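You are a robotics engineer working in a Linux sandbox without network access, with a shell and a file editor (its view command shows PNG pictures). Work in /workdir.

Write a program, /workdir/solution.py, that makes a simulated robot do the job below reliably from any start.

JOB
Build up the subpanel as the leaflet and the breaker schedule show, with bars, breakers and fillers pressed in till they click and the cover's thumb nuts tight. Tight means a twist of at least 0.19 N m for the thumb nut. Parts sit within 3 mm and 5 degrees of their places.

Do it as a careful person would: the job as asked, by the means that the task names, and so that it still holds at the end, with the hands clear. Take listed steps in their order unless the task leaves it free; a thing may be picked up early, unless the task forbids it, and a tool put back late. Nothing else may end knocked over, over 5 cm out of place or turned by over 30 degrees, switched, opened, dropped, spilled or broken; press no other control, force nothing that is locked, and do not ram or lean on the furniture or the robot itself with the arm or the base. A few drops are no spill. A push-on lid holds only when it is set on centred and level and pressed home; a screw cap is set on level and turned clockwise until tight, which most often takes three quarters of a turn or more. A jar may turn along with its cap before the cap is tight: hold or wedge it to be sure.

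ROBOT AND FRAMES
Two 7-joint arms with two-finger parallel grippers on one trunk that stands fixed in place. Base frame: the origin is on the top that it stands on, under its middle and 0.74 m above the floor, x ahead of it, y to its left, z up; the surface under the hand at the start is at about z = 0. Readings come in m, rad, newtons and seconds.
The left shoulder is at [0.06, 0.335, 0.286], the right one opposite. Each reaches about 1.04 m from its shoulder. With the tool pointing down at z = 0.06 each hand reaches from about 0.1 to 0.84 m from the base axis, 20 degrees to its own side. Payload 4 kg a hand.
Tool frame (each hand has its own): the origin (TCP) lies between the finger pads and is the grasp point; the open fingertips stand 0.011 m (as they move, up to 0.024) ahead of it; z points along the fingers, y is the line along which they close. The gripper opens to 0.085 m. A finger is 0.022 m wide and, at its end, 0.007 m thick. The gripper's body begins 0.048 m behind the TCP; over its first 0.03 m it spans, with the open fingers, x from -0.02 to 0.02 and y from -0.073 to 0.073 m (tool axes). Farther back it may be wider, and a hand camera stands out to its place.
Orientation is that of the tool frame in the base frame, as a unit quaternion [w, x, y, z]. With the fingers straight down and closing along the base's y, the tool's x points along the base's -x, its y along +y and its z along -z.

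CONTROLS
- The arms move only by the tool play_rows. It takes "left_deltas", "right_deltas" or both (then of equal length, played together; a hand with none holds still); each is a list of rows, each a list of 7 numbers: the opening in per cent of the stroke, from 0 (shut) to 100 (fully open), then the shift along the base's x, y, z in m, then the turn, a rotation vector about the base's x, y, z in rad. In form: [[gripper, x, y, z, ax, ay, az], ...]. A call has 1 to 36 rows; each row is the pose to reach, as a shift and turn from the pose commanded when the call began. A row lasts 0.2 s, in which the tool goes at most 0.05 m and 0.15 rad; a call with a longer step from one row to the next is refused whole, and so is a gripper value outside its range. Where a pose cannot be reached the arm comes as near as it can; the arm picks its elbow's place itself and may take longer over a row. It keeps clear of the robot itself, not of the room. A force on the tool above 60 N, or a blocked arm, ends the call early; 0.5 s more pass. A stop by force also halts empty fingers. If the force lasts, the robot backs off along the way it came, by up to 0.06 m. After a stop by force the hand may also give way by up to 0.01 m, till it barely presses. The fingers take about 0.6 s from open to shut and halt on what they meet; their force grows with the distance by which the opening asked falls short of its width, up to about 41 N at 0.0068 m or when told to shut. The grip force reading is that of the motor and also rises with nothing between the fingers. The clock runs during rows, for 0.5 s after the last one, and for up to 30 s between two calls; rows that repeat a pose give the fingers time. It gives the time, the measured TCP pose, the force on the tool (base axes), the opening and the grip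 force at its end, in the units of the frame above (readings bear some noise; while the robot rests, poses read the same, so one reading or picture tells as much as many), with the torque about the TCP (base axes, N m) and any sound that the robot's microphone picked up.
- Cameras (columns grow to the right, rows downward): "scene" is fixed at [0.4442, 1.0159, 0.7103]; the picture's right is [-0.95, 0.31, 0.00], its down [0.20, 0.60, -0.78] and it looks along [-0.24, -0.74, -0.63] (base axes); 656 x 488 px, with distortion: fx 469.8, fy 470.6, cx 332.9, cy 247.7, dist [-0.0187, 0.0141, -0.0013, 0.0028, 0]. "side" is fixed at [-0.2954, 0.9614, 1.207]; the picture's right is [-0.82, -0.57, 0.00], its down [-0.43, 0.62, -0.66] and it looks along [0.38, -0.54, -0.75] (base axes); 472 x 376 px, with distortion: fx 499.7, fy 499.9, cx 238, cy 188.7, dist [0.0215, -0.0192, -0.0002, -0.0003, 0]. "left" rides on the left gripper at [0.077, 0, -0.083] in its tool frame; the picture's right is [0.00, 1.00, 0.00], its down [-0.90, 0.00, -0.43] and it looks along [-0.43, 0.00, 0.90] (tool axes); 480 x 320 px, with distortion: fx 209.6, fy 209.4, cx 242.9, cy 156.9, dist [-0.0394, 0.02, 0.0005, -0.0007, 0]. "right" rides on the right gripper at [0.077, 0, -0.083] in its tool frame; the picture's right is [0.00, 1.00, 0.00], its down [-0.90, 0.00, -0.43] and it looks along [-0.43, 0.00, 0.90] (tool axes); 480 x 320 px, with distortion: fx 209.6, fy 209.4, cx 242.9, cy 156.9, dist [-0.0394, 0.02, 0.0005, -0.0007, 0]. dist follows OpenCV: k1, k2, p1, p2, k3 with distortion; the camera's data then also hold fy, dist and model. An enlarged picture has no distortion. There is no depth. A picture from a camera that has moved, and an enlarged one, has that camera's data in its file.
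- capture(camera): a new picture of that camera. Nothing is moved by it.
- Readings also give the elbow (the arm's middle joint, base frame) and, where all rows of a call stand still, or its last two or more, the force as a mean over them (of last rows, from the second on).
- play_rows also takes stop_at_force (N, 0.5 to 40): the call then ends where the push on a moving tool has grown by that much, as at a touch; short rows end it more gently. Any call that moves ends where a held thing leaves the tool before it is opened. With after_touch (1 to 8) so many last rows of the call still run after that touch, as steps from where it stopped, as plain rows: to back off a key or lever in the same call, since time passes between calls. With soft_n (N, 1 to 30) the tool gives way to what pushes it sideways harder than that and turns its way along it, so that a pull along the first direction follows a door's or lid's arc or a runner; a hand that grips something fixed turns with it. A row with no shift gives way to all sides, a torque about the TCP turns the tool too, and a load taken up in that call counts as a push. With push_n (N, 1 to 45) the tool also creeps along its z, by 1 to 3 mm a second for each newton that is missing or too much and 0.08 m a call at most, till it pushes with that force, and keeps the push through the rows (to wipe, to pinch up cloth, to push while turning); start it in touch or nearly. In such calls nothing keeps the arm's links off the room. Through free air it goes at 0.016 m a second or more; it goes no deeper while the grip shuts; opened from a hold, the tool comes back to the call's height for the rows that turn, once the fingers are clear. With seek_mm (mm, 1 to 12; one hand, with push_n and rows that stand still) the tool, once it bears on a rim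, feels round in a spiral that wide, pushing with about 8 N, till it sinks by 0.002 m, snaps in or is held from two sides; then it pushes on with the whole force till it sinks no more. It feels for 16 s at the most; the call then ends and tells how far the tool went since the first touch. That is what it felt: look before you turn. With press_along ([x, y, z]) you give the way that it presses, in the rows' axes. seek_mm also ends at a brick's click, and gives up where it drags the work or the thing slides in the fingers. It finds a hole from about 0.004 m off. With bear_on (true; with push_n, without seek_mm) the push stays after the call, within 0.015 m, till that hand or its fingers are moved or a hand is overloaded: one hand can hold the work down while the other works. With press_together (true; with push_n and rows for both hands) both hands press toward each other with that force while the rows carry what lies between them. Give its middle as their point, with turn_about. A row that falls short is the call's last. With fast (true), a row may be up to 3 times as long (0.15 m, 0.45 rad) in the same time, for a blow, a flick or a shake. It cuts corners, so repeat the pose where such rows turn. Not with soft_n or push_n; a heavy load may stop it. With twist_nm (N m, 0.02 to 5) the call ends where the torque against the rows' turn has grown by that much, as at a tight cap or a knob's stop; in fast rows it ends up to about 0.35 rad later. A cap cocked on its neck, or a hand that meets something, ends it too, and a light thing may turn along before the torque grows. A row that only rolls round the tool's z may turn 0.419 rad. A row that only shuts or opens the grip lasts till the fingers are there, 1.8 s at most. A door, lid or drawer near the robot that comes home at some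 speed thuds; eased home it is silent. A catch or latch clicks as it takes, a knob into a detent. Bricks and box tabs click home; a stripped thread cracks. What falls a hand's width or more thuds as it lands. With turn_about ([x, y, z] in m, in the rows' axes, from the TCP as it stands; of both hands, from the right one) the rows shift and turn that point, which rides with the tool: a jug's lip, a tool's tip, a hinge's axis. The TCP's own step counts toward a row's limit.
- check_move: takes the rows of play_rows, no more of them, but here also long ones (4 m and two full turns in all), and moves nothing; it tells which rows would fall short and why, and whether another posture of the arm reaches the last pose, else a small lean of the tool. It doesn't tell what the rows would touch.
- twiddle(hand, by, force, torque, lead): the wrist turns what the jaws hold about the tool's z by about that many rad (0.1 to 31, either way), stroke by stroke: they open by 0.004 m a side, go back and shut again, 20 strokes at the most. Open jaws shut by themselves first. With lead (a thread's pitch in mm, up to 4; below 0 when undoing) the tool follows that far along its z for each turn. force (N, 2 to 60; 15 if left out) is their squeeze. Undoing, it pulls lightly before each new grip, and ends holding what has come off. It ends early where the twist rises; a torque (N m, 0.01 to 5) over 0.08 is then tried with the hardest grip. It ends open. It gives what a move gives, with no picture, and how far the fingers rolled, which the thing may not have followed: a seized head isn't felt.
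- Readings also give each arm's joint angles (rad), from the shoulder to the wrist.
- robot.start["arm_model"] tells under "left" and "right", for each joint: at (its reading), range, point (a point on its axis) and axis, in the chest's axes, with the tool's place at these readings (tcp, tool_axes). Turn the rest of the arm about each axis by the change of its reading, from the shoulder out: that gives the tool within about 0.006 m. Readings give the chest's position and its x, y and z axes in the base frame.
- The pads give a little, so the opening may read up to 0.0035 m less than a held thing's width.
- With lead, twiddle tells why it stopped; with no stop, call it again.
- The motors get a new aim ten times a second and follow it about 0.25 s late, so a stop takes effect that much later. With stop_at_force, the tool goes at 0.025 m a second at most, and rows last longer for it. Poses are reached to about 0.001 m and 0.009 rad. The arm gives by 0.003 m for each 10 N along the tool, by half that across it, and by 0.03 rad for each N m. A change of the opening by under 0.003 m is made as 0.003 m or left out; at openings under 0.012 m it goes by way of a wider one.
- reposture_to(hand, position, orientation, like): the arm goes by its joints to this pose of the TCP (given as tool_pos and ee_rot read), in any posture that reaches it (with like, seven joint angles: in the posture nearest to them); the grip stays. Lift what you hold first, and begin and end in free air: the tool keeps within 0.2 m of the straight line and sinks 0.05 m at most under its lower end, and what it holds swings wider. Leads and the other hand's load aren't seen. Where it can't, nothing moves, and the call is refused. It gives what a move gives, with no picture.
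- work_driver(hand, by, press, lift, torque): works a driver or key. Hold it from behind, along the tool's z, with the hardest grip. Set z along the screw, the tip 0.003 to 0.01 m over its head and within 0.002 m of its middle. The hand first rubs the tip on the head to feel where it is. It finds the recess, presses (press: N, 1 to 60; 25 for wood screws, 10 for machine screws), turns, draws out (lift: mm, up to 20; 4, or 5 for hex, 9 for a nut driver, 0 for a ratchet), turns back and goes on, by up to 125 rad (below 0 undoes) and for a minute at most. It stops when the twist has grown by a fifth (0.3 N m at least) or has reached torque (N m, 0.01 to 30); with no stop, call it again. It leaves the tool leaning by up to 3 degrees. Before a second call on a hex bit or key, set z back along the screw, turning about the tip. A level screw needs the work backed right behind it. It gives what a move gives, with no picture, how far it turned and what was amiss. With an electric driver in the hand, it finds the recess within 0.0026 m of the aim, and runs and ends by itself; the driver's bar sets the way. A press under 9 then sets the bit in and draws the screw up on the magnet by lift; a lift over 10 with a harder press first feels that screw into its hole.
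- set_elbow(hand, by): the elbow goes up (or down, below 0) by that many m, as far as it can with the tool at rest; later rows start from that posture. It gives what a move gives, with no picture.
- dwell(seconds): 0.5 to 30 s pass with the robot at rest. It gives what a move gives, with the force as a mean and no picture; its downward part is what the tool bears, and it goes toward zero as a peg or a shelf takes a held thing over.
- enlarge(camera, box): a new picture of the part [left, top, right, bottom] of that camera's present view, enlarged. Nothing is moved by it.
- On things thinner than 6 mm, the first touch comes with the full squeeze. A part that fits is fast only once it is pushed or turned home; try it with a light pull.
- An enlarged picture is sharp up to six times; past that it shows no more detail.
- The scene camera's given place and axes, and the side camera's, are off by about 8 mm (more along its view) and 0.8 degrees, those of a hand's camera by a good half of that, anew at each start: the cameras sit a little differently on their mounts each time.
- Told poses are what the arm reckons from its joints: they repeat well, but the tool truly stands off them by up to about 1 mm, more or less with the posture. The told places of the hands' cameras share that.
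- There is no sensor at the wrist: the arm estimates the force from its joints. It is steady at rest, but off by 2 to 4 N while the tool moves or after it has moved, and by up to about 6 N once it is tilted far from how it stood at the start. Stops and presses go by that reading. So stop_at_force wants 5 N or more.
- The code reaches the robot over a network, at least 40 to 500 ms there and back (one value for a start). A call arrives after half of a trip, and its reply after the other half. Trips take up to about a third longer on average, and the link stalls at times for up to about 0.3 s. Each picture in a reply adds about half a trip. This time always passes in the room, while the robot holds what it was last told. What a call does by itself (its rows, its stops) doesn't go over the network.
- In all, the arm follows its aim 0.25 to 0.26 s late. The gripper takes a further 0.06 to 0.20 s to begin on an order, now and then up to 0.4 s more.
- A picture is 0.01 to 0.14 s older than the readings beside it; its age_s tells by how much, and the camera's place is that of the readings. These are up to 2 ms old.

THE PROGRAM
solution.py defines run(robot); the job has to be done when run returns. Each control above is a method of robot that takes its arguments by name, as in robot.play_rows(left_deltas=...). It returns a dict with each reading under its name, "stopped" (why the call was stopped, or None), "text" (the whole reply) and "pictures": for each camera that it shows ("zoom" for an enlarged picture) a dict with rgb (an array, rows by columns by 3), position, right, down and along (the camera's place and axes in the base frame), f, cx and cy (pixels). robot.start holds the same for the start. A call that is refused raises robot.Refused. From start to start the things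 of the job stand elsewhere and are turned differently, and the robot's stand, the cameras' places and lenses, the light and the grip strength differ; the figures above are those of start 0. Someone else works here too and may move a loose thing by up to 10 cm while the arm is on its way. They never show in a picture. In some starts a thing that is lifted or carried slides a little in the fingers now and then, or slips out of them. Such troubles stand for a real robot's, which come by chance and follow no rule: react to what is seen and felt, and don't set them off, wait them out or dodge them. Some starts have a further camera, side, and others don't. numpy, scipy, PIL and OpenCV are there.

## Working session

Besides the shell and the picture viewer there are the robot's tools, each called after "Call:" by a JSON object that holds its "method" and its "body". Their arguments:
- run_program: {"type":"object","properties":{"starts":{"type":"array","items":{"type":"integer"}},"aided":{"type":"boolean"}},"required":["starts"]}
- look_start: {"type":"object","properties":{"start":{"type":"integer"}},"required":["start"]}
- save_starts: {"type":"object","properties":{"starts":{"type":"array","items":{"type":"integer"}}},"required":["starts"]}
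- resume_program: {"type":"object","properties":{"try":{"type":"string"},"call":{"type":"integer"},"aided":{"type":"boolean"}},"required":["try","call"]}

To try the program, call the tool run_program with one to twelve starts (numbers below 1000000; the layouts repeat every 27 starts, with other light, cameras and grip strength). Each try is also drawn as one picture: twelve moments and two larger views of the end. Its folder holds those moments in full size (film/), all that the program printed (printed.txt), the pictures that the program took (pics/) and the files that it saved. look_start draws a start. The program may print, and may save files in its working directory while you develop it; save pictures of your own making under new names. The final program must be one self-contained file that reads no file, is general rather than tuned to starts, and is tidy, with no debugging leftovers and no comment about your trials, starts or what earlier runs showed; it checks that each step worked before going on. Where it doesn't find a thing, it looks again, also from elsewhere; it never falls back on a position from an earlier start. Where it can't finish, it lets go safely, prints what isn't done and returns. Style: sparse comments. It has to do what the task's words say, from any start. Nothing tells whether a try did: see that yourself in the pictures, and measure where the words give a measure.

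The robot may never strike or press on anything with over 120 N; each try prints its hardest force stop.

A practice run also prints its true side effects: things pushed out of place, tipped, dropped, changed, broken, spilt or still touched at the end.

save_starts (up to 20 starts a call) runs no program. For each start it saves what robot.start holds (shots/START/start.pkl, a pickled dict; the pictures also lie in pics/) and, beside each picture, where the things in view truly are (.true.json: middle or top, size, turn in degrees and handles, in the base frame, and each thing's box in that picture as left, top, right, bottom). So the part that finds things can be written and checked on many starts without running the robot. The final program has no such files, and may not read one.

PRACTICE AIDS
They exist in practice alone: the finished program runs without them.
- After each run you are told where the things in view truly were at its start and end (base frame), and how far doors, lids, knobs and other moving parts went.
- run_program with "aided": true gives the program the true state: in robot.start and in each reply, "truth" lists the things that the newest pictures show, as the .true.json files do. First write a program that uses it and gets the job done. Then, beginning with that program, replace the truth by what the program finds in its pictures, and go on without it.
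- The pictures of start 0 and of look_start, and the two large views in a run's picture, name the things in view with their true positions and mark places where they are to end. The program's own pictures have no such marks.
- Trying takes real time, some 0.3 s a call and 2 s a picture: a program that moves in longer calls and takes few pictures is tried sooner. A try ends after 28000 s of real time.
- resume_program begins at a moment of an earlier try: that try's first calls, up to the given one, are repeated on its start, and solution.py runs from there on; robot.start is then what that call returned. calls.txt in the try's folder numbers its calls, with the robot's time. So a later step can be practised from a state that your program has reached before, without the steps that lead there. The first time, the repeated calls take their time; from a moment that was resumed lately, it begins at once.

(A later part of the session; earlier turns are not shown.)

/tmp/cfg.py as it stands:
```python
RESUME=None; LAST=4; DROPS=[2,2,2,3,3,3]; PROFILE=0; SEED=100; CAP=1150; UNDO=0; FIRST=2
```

```bash
cd /workdir; wc -l parts/*; cat mk.sh dev.sh; cat parts/00_head* parts/10_shapes* parts/15_view*
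```

```text
    96 parts/00_head.py
   193 parts/10_shapes.py
   223 parts/15_view.py
   223 parts/16_find.py
   188 parts/20_arm.py
    44 parts/25_calib.py
   103 parts/30_table.py
   104 parts/35_strays.py
   308 parts/40_plan.py
    15 parts/45_steps.py
   210 parts/50_hands.py
   158 parts/60_work.py
   230 parts/70_build.py
  2095 total
#!/bin/bash
cd /workdir; for f in parts/*.py; do cat $f; echo; echo; done > solution.py; for f in "$@"; do cat $f >> solution.py; done; python3 -m py_compile solution.py; date
#!/bin/bash
echo "RESUME=${1:-None}; LAST=${2:-17}; DROPS=${3:-None}; PROFILE=${4:-0}; SEED=${5:-0}; CAP=${6:-2400}; UNDO=${7:-0}; FIRST=${8:-0}" > /tmp/cfg.py; /workdir/mk.sh src/dev_head.py /tmp/cfg.py src/full.py
"""Builds up the subpanel: entries and bars, both breaker rows, cover, fillers and thumb nuts.

The hand cameras map the table and fit shape models to what they see. A part that cannot go
straight to its place is first stood upright or moved, the bars by way of the other hand.
Poses are 4 x 4 matrices in metres; the shapes are written in millimetres.
"""
import copy
import itertools
import math
from collections import Counter, namedtuple
from functools import cached_property, lru_cache

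import cv2
import numpy as np
from scipy.ndimage import maximum_filter1d
from scipy.optimize import least_squares
from scipy.spatial import ConvexHull
from scipy.spatial.transform import Rotation

MM = 0.001
DEG = np.pi / 180
X, Y, Z = np.eye(3)


class Trouble(Exception):
    """A step did not come out as expected; place tells where to look again."""

    def __init__(self, what, place=None):
        super().__init__(what)
        self.place = place


# ---------------------------------------------------------------- poses

def turn(vector):
    """The rotation matrix of a rotation vector."""
    x, y, z = map(float, vector)
    angle = math.hypot(x, y, z) + 1e-12
    s, c = math.sin(angle) / angle, (1 - math.cos(angle)) / angle ** 2
    return np.array([[1 - c * (y * y + z * z), c * x * y - s * z, c * x * z + s * y],
                     [c * x * y + s * z, 1 - c * (x * x + z * z), c * y * z - s * x],
                     [c * x * z - s * y, c * y * z + s * x, 1 - c * (x * x + y * y)]])


def turn_of(R):
    if np.trace(R) < -0.99:
        return Rotation.from_matrix(R).as_rotvec()
    sine = np.array([R[2, 1] - R[1, 2], R[0, 2] - R[2, 0], R[1, 0] - R[0, 1]]) / 2
    size = math.hypot(*sine) + 1e-12
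    return sine * math.atan2(size, (np.trace(R) - 1) / 2) / size


def pose(R=np.eye(3), p=(0, 0, 0)):
    T = np.eye(4)
    T[:3, :3], T[:3, 3] = R, p
    return T


def inverse(T):
    return pose(T[:3, :3].T, -T[:3, :3].T @ T[:3, 3])


def apply(T, points):
    return points @ T[:3, :3].T + T[:3, 3]


def shifted(T, by):
    return pose(T[:3, :3], T[:3, 3] + by)


def nudged(T, step, centre):
    """T after a shift step[:3] and a turn step[3:] about centre."""
    R = turn(step[3:])
    return pose(R @ T[:3, :3], centre + R @ (T[:3, 3] - centre) + step[:3])


def step_between(A, B):
    return np.concatenate([B[:3, 3] - A[:3, 3], turn_of(B[:3, :3] @ A[:3, :3].T)])


def unit(v):
    return v / np.linalg.norm(v, axis=-1, keepdims=True)


def wrap(angle):
    return (angle + np.pi) % (2 * np.pi) - np.pi


def heading(angle):
    return np.array([np.cos(angle), np.sin(angle), 0])


def frame(y, z):
    return np.stack([np.cross(y, z), y, z], 1)


# ---------------------------------------------------------------- shapes

def loft(levels, x=0, y=0, sides=4):
    """Corners of a convex solid with a (z, half x, half y) outline at each level."""
    angles = (np.arange(sides) + 0.5) * 2 * np.pi / sides
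    ring = np.c_[np.cos(angles), np.sin(angles)] * (np.sqrt(2) if sides == 4 else 1)
    return np.vstack([np.c_[ring * (a, b) + (x, y), np.full(sides, z)] for z, a, b in levels])


def block(xs, ys, zs):
    return np.array(list(itertools.product(xs, ys, zs)), float)


def drum(radius, z0, z1, x=0, y=0, sides=24):
    return loft([(z0, radius, radius), (z1, radius, radius)], x, y, sides)


def ball(points):
    """Middle and radius of a ball round the points."""
    points = points.T.copy()
    middle = (points.min(1) + points.max(1)) / 2
    return np.append(middle, math.sqrt(((points - middle[:, None]) ** 2).sum(0).max()))


class Shape:
    """A union of convex solids, with points along its edges."""

    def __init__(self, solids, spacing=2.0, most=100):
        self.solids = [solid * MM for solid in solids]
        self.corners = np.vstack(self.solids)
        self.centre, self.radius = ball(self.corners)[:3], ball(self.corners)[3]
        self.balls = np.array([ball(solid) for solid in self.solids])
        self.planes, samples = [], []
        for solid in self.solids:
            hull = ConvexHull(solid)
            self.planes.append(np.unique(hull.equations.round(6), axis=0))
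            for i, neighbours in enumerate(hull.neighbors):
                for k, j in enumerate(neighbours):
                    n1, n2 = hull.equations[[i, j], :3]
                    if i < j and n1 @ n2 < 0.9999:
                        a, b = solid[np.delete(hull.simplices[i], k)]
                        count = int(np.clip(np.linalg.norm(b - a) / (spacing * MM), 1, most))
                        samples += [(a + (b - a) * (m + 0.5) / count, unit(b - a), n1, n2)
                                    for m in range(count)]
        samples = np.array(samples)
        point, _, n1, n2 = samples.transpose(1, 0, 2)
        left, right, out = (self.contains(point + 0.15 * MM * v + 0.002 * MM * (n1 + n2))
                            for v in (n1 - n2, n2 - n1, n1 + n2))
        seam = ((left ^ right) & ~out) | (left & right)
        self.points, self.tangents, self.n1, self.n2 = samples[~seam].transpose(1, 0, 2)
        self.sharp = (self.n1 * self.n2).sum(1) < 0.5

    def joined(self, other, T):
        """This shape with another one fixed to it at T."""
        both, R = copy.copy(self), T[:3, :3]
        both.planes = self.planes + [planes @ inverse(T) for planes in other.planes]
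        both.solids = self.solids + [apply(T, solid) for solid in other.solids]
        both.balls = np.array([ball(solid) for solid in both.solids])
        both.points = np.vstack([self.points, apply(T, other.points)])
        both.sharp = np.r_[self.sharp, other.sharp]
        for name in ('tangents', 'n1', 'n2'):
            setattr(both, name, np.vstack([getattr(self, name), getattr(other, name) @ R.T]))
        return both

    def depths(self, points, eye=None):
        """For each solid near the points or their lines to eye: its faces, and how far outside them the points lie."""
        if len(points):
            around = ball(points)
            offsets, way = self.balls[:, :3] - around[:3], np.zeros(3) if eye is None else eye - around[:3]
            offsets -= np.clip(offsets @ way / (way @ way + 1e-12), 0, 1)[:, None] * way
            columns = np.vstack([points.T, np.ones(len(points))])
            for k in np.flatnonzero(np.linalg.norm(offsets, axis=1) < self.balls[:, 3] + around[3] + 3 * MM):
                yield self.planes[k], self.planes[k] @ columns

    def contains(self, points, margin=0.0):
        inside = np.zeros(len(points), bool)
        for _, depth in self.depths(points):
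            inside |= depth.max(0) < margin
        return inside

    def hides(self, points, eye, margin=-0.05 * MM):
        """Which points are hidden from eye by this shape, grown by margin."""
        hidden = np.zeros(len(points), bool)
        for planes, depth in self.depths(points, eye):
            eye_depth = planes[:, :3] @ eye + (planes[:, 3] - margin + 1e-12)
            meet, facing = (margin - depth) / eye_depth[:, None], eye_depth > 0
            hidden |= meet[~facing].max(0, initial=0) < meet[facing].min(0, initial=np.inf)
        return hidden

    def visible_edges(self, eye):
        """Indices of the edge points seen from eye, and which of them lie on an outline."""
        sight = eye - self.points
        front1, front2 = (sight * self.n1).sum(1) > 0, (sight * self.n2).sum(1) > 0
        seen = np.flatnonzero((front1 ^ front2) | (front1 & front2 & self.sharp))
        seen = seen[~self.hides(self.points[seen], eye)]
        return seen, (front1 ^ front2)[seen]


PITCH, ROW, STUD, HOLDER, NOTCH, RIM = 25.4, 39, 121, 97.9, 50, 61
STRIPS = [((slot - 2.5) * PITCH, y) for y in (-ROW, ROW) for slot in range(6)]


def breaker_solids(poles):
    wide = (poles - 1) * PITCH / 2
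    half = 12.4 + wide
    feet = [loft([(0, 9.3, 32.7), (1.8, 11.1, 34.5), (6.01, 11.1, 34.5)], x)
            for x in sorted({-wide, wide})]
    body = loft([(6, half, 38), (43.8, half, 38), (45, half - 1.2, 36.8)])
    nose = loft([(44.99, half, 20), (58, half, 20), (60, half - 2, 18)])
    toggle = block((-4.5 - wide, 4.5 + wide), (-3.9, 3.9), (59.99, 70.7))
    return feet + [body, nose, toggle]


def entry_solids():
    cheeks = [np.vstack([block((-18, 18), (4.1 * s, 6.6 * s), [0]),
                         block((-19, 19), (2.05 * s, 6.6 * s), (4, 33.7))]) for s in (-1, 1)]
    return cheeks + [block((-15, 15), (-2.06, 2.06), (6, 33.7))]


def cover_solids():
    plate = [block((77.1 * s, 132.5 * s), (-105, 105), (0, 3)) for s in (-1, 1)]
    plate += [block((-77.11, 77.11), ys, (0, 3)) for ys in ((-105, -60), (-18, 18), (60, 105))]
    holes = [drum(3.8, 2.99, 3.2, STUD * s, sides=12) for s in (-1, 1)]
    knob = loft([(2.99, 12, 12), (29, 12, 12), (31, 10, 10)], sides=24)
    return plate + holes + [block((-58, 58), (-99.8, -66.1), (2.99, 3.2)), knob]


def box_solids():
    solids = [block((-132.4, 132.4), (-104.9, 104.9), (0, 3)),
              block((-132.4, 132.4), (-104.9, -102), (2.99, RIM)),
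              block((-132.4, 132.4), (102, 104.9), (2.99, 33)),
              block((-34.5, 34.5), (102, 104.9), (32.99, RIM)),
              block((-79.5, 79.5), (-80, 80), (2.99, 14.9)),
              block((-74.61, 74.61), (-4.1, 4.1), (14.89, 20))]
    for s in (-1, 1):
        solids += [block((129.5 * s, 132.4 * s), (-102.01, 102.01), (2.99, RIM)),
                   block((65.5 * s, 132.4 * s), (102, 104.9), (32.99, RIM)),
                   block((114 * s, 129.51 * s), (-8, 8), (49, RIM)),
                   block((-79.5, 79.5), (73.9 * s, 80 * s), (14.89, 20)),
                   block((74.6 * s, 79.5 * s), (-73.91, 73.91), (14.89, 20)),
                   block((88.5 * s, 107.3 * s), (-52.4, 52.4), (2.99, 9)),
                   drum(3, RIM - 0.01, 75, STUD * s, sides=12)]
    return solids + [block((x - 4, x + 4), (y - 16, y + 16), (14.89, 15.2)) for x, y in STRIPS]


BOX = Shape(box_solids(), 4)
PAN = Shape([block((-79.5, 79.5), (-80, 80), (3, 21))], 50)
SHAPES = {
    'single': Shape(breaker_solids(1)),
    'double': Shape(breaker_solids(2)),
    'bar': Shape([loft([(0, 5.5, 48.5), (1.5, 7, 50), (16, 7, 50)]),
                  block((-4, 4), (-46, 46), (15.99, 23.5))], 1, 26),
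    'entry': Shape(entry_solids(), 1),
    'filler': Shape([loft([(0, 10, 18.3), (2, 12, 20.3), (6.51, 12, 20.3)]),
                     block((-12.3, 12.3), (-23.8, 23.8), (6.5, 8.3)),
                     block((-3.9, 3.9), (-14.8, 14.8), (8.29, 22.7))], 1),
    'nut': Shape([drum(8, 0, 5.01), drum(12.7, 5, 15, sides=48), drum(3.2, -0.1, 15.2)], 1),
    'cover': Shape(cover_solids(), 3),
}


def tip_reach(opening):
    """How far the fingertips stand ahead of the TCP."""
    return np.sqrt(0.05715 ** 2 - (opening / 2 - 0.0057) ** 2) - 0.0329


def finger_solids(opening_mm):
    inner, tip = opening_mm / 2, tip_reach(opening_mm * MM) / MM
    crank_y, crank_z = np.interp(opening_mm, (0, 85), (56, 63)), np.interp(opening_mm, (0, 85), (-62, -86))
    solids = []
    for s in (-1, 1):
        knuckle = block((-13.5, 13.5), s * (inner + np.array([19, 31])), (tip - 56, tip - 44.5))
        crank = block((-17, 17), (s * (crank_y - 6), s * (crank_y + 7)), (crank_z - 7, crank_z + 5))
        root = block((-13.5, 13.5), (s * inner, s * (inner + 14)), (tip - 50, tip - 37.5))
        solids += [block((-11, 11), (s * inner, s * (inner + 7)), (tip - 37.5, tip)),
                   block((-7.5, 7.5), (s * (inner + 7), s * (inner + 13)), (tip - 40, tip - 6.5)),
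                   np.vstack([root, knuckle]), np.vstack([knuckle, crank]),
                   np.vstack([root, block((-19.5, 19.5), (s * 6, s * 20), (-82, -72))])]
    return solids


@lru_cache(None)
def finger_shape(opening_mm):
    return Shape(finger_solids(opening_mm), 50)


@lru_cache(None)
def hand_shape(opening_mm):
    palm = np.vstack([block((-12, 12), (-22, 22), [-48]), block((-20, 20), (-42, 42), (-80, -100))])
    camera = np.vstack([block([66], (-15, 15), [-96]), block((86, 97), (-15, 15), [-88]),
                        block((38, 97), (-15, 15), [-122])])
    return Shape([palm, camera, drum(39, -310, -100, sides=10), block((-53, -28), (-20, 20), (-118, -83)),
                  block((30, 80), (-46, 46), (-166, -140))] + finger_solids(opening_mm), 6)
# ---------------------------------------------------------------- pictures

def ramp(value, low, high):
    return np.clip((value - low) / (high - low), 0, 1)


def disc(radius):
    return cv2.getStructuringElement(cv2.MORPH_ELLIPSE, (2 * radius + 1,) * 2)


def sample(image, uv):
    uv = uv.astype(np.float32)
    if uv.size == 0:
        return np.zeros(uv.shape[:-1] + image.shape[2:])
    values = cv2.remap(image, uv.reshape(len(uv), -1, 2), None, cv2.INTER_LINEAR, None, cv2.BORDER_REPLICATE)
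    return values.reshape(uv.shape[:-1] + image.shape[2:])


class View:
    """An enlarged picture of a hand camera. Warmth, the log of red over blue, tells wood from parts."""

    def __init__(self, picture, arm):
        self.arm, self.tool, self.opening = arm, arm.tool, arm.opening
        u, _, v = np.linalg.svd(np.stack([picture[axis] for axis in ('right', 'down', 'along')], 1))
        self.told = pose(u @ v, picture['position'])
        self.focal, self.middle = picture['f'], np.array([picture['cx'], picture['cy']])
        rgb = picture['rgb'].astype(np.float32)
        self.size = np.array(rgb.shape[1::-1])
        red, green, blue = np.log(cv2.GaussianBlur(rgb, (0, 0), 1) + 3).transpose(2, 0, 1)
        self.brightness, self.warmth, self.greenness = (red + green + blue) / 3, red - blue, green - (red + blue) / 2
        tint = np.log((rgb[..., :1] + 10) / (rgb[..., 2:] + 10))
        self.edge_image = cv2.GaussianBlur(np.dstack([16 * np.sqrt(rgb + 4), 60 * tint]), (0, 0), 0.8)

    @property
    def camera(self):
        return self.told @ self.arm.camera_error

    @cached_property
    def foreground(self):
        warmth, greenness = self.warmth - self.arm.wood[1], self.greenness - self.arm.wood[2]
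        dark = ramp(self.arm.wood[0] - self.brightness, 0.3, 0.8)
        mask = np.maximum.reduce([ramp(0.1 * dark - warmth, 0.14, 0.26), ramp(warmth, 0.28, 0.42),
                                  ramp(np.abs(greenness), 0.08, 0.14)]).astype(np.float32)
        return cv2.morphologyEx(mask, cv2.MORPH_CLOSE, np.ones((3, 3)))

    def slopes(self, radius):
        """How well an edge across each of eight directions is borne out within radius of each pixel."""
        du, dv = (cv2.Sobel(self.edge_image, -1, *order) / 8 for order in ((1, 0), (0, 1)))
        maps = [ramp(np.linalg.norm(du * np.cos(a) + dv * np.sin(a), axis=2), 2, 12)
                for a in np.arange(8, dtype=np.float32) * np.pi / 8]
        return np.array([cv2.GaussianBlur(cv2.dilate(image, disc(int(radius))), (0, 0), 1 + 0.4 * radius)
                         for image in maps])

    def project(self, points):
        local = apply(inverse(self.camera), points)
        return self.middle + self.focal * local[..., :2] / np.maximum(local[..., 2:], 0.005)

    def shows(self, points, border=3):
        uv = self.project(points)
        return ((uv > border) & (uv < self.size - border - 1)).all(-1)

    def on_plane(self, image, height, outside):
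        """The image as it lies on the level plane at that height."""
        lens = np.array([[self.focal, 0, self.middle[0]], [0, self.focal, self.middle[1]], [0, 0, 1]])
        cells = np.array([[0, CELL, TABLE.low[0]], [CELL, 0, TABLE.low[1]], [0, 0, height], [0, 0, 1]])
        matrix = lens @ inverse(self.camera)[:3] @ cells
        return cv2.warpPerspective(image, matrix, TABLE.shape[::-1], None, cv2.INTER_LINEAR | cv2.WARP_INVERSE_MAP,
                                   cv2.BORDER_CONSTANT, outside)

    def silhouette(self, things, grow):
        mask = np.zeros(self.size[::-1], np.uint8)
        for shape, T in things:
            if self.shows(apply(T, shape.corners), -20).any():
                for solid in shape.solids:
                    outline = cv2.convexHull(np.round(self.project(apply(T, solid))).astype(np.int32))
                    cv2.fillConvexPoly(mask, outline, 1)
        return cv2.dilate(mask, disc(grow)) > 0

    def in_sight(self, points, blockers):
        keep = self.shows(points)
        for other, place in [(finger_shape(round(self.opening / MM)), self.tool), *blockers]:
            local = inverse(place)
            keep[keep] = ~other.hides(apply(local, points[keep]), apply(local, self.camera[:3, 3]), 0.7 * MM)
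        return keep

    def open_edges(self, shape, T, blockers=()):
        """Indices of the shape's edge points in plain sight, and which of them lie on an outline."""
        seen, outline = shape.visible_edges(apply(inverse(T), self.camera[:3, 3]))
        keep = self.in_sight(apply(T, shape.points[seen]), blockers)
        return seen[keep], outline[keep]

    def normals(self, points, tangents):
        uv = self.project(points)
        along = unit(self.project(points + 0.1 * MM * tangents) - uv + 1e-9)
        return uv, along[:, ::-1] * (1, -1)

    def nearest_edges(self, uv, normals, radius):
        """How far along each normal the picture's best edge lies, and how strong it is."""
        steps = np.arange(-radius - 1, radius + 1.01, 0.5)
        line, across = uv[:, None] + steps[:, None] * normals[:, None], normals[:, None, ::-1] * (1, -1)
        profile = np.mean([sample(self.edge_image, line + k * across) for k in (-1.5, 0, 1.5)], 0)
        slope = np.linalg.norm(profile[:, 2:] - profile[:, :-2], axis=2)
        before, here, after, steps = slope[:, :-2], slope[:, 1:-1], slope[:, 2:], steps[2:-2]
        merit = np.where((here >= before) & (here > after), here * np.exp(-(steps / radius) ** 2), 0)
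        best = np.arange(len(uv)), merit.argmax(1)
        curve = np.minimum(before[best] - 2 * here[best] + after[best], -1e-6)
        offsets = steps[best[1]] + np.clip(0.25 * (before[best] - after[best]) / curve, -0.5, 0.5)
        return offsets, np.where(merit[best] > 0, here[best], 0)


# support is the share of the shape's edges that the pictures bear out; evidence grows with their length.
Fit = namedtuple('Fit', 'pose support evidence information')


def fit(shape, T, views, spread, search, axes=np.eye(3), blockers=(), lead=0):
    """Moves the shape from T onto the pictures' edges.

    spread tells how far T may be off along and about the axes, search how far away edges are looked for.
    """
    basis = np.kron(np.eye(2), axes)
    prior = basis @ np.diag(np.asarray(spread, float) ** -2) @ basis.T
    first, matches, information = T @ pose(p=shape.centre), np.zeros(1), prior
    T = shifted(T, lead)
    for k, share in enumerate((1, 0.7, 0.45, 0.25, 0.12, 0.05, 0.05)):
        if k in (0, 3):
            seen = [(view, *view.open_edges(shape, T, blockers)) for view in views]
            seen = [entry for entry in seen if len(entry[1]) > 5]
        if not seen:
            break
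        centre, terms = apply(T, shape.centre), []
        for view, indices, outline in seen:
            points = apply(T, shape.points[indices])
            uv, normals = view.normals(points, shape.tangents[indices] @ T[:3, :3].T)
            local = apply(inverse(view.camera), points)
            pixel = local[:, 2].mean() / view.focal
            radius, blur = max(2, round(share * search / pixel)), max(0.8, 0.25 * MM / pixel)
            offsets, strength = view.nearest_edges(uv, normals, radius)
            rate = np.c_[normals, -(normals * local[:, :2]).sum(1) / local[:, 2]] * view.focal / local[:, 2:]
            rate = rate @ view.camera[:3, :3].T
            weight = ramp(strength, 2.5, 10) * np.where(outline, 1, 0.6) * min(1, 40 / len(uv)) / blur ** 2
            terms.append(np.c_[rate, np.cross(points - centre, rate), offsets, weight, strength,
                               np.tile([max(0.3 * radius, 0.75 * blur), blur], (len(uv), 1))])
        terms = np.vstack(terms)
        rates, (offsets, weight, strength, scale, blur) = terms[:, :6], terms[:, 6:].T
        drift, step = step_between(first, T @ pose(p=shape.centre)), np.zeros(6)
        for _ in range(5):
            weighted = rates.T * weight / (1 + ((offsets - rates @ step) / scale) ** 2)
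            information = weighted @ rates + prior
            step = np.linalg.solve(information, weighted @ offsets - prior @ drift)
        T = nudged(T, step, centre)
        matches = (np.abs(offsets - rates @ step) < blur) * ramp(strength, 2, 5)
    return Fit(T, float(matches.mean()), (matches - 0.3).sum(), information)


def likeliest(expected, *others):
    """The expected fit, unless another one is clearly better."""
    best = max(others, key=lambda found: found.evidence)
    return best if best.evidence > 1.1 * expected.evidence + 10 else expected


def search_fit(shape, T, view, spread, reach, blockers=()):
    """A fit for when T may be off by up to reach: it is begun from the best shifts in the picture."""
    indices, _ = view.open_edges(shape, T, blockers)
    uv, normals = view.normals(apply(T, shape.points[indices]), shape.tangents[indices] @ T[:3, :3].T)
    directions = np.round(np.arctan2(normals[:, 1], normals[:, 0]) * 8 / np.pi).astype(int) % 8
    pixel = abs(apply(inverse(view.camera), apply(T, shape.centre))[2]) / view.focal
    steps = np.linspace(-reach, reach, 25) / pixel
    shifts = np.stack(np.meshgrid(steps, steps), -1)
    u, v = np.moveaxis(np.clip(np.round(uv + shifts[:, :, None]).astype(int), 0, view.size - 1), -1, 0)
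    scores = view.slopes(min(6, 0.3 * (steps[1] - steps[0])))[directions, v, u].sum(2)
    peaks = scores == cv2.dilate(scores, np.ones((3, 3)))
    moves = shifts[peaks][np.argsort(-scores[peaks])[:3]] * pixel @ view.camera[:3, :2].T
    return max((fit(shape, T, [view], spread, 0.003, blockers=blockers, lead=move) for move in moves),
               key=lambda found: found.evidence)


def refit(shape, T, view, near, far, reach, blockers=()):
    """A fit with the spread near, unless one with the spread far is clearly better."""
    close = fit(shape, T, [view], near, 0.002, blockers=blockers)
    return close if close.support > 0.85 else likeliest(close, search_fit(shape, T, view, far, reach, blockers))


def outline_match(shape, T, views, blockers=()):
    """Near 1 where the shape's outline parts foreground from wood. Low down, a part may mirror the wood."""
    terms = []
    for view in views:
        indices, outline = view.open_edges(shape, T, blockers)
        indices, eye = indices[outline], view.camera[:3, 3]
        points = apply(T, shape.points[indices])
        out = unit(np.cross(shape.tangents[indices] @ T[:3, :3].T, points - eye))
        out *= np.sign((out * ((shape.n1 + shape.n2)[indices] @ T[:3, :3].T)).sum(1))[:, None]
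        inset = np.maximum(2 * MM, 3 * np.linalg.norm(points - eye, axis=1, keepdims=True) / view.focal)
        within, beyond = points - inset * out, points + 2.5 * MM * out
        tests = [(beyond, shape, T)] + [(p, *blocker) for p in (within, beyond) for blocker in blockers]
        free = ~np.any([other.hides(apply(inverse(place), eye + 1.5 * (p - eye)), apply(inverse(place), eye))
                        for p, other, place in tests], 0)
        inside, outside = (sample(view.foreground, view.project(p[free])) for p in (within, beyond))
        terms.append(np.maximum(inside, 0.6 * ramp(points[free, 2], 0.006, 0.002)) - outside)
    terms = np.concatenate(terms + [[]])
    return terms.sum() / (len(terms) + 5)


def tone(views, shape, T, ranges, blockers):
    """Brightness, warmth and greenness against the wood's, of the faces of a block of the shape (mm)."""
    low, high = np.array(ranges, float).T * MM
    spots = np.array(list(itertools.product((0.3, 0.4, 0.6, 0.7), repeat=3)))
    values, weights = [], []
    for view, axis, side in itertools.product(views, range(3), (0, 1)):
        points = low + (high - low) * np.unique(np.where(np.arange(3) == axis, side, spots), axis=0)
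        normal, eye = np.eye(3)[axis] * (2 * side - 1), apply(inverse(T), view.camera[:3, 3])
        points = points[~shape.hides(points + 0.5 * MM * normal, eye) & view.in_sight(apply(T, points), blockers)]
        facing, uv = unit(eye - low) @ normal, view.project(apply(T, points))
        if facing > 0.3 and len(points):
            values.append(np.median([sample(image, uv) for image in (view.brightness, view.warmth, view.greenness)], 1)
                          - view.arm.wood)
            weights.append(len(points) * facing ** 2 * (1.3 + T[2, :3] @ normal) ** 2)
    return np.average(values, 0, weights) if values else np.full(3, np.nan)


def wood_tone(views):
    pixels = np.vstack([np.dstack([view.brightness, view.warmth, view.greenness])[::4, ::4].reshape(-1, 3)
                        for view in views])
    return np.median(pixels[pixels[:, 1] > np.percentile(pixels[:, 1], 8) + 0.3], 0)
```

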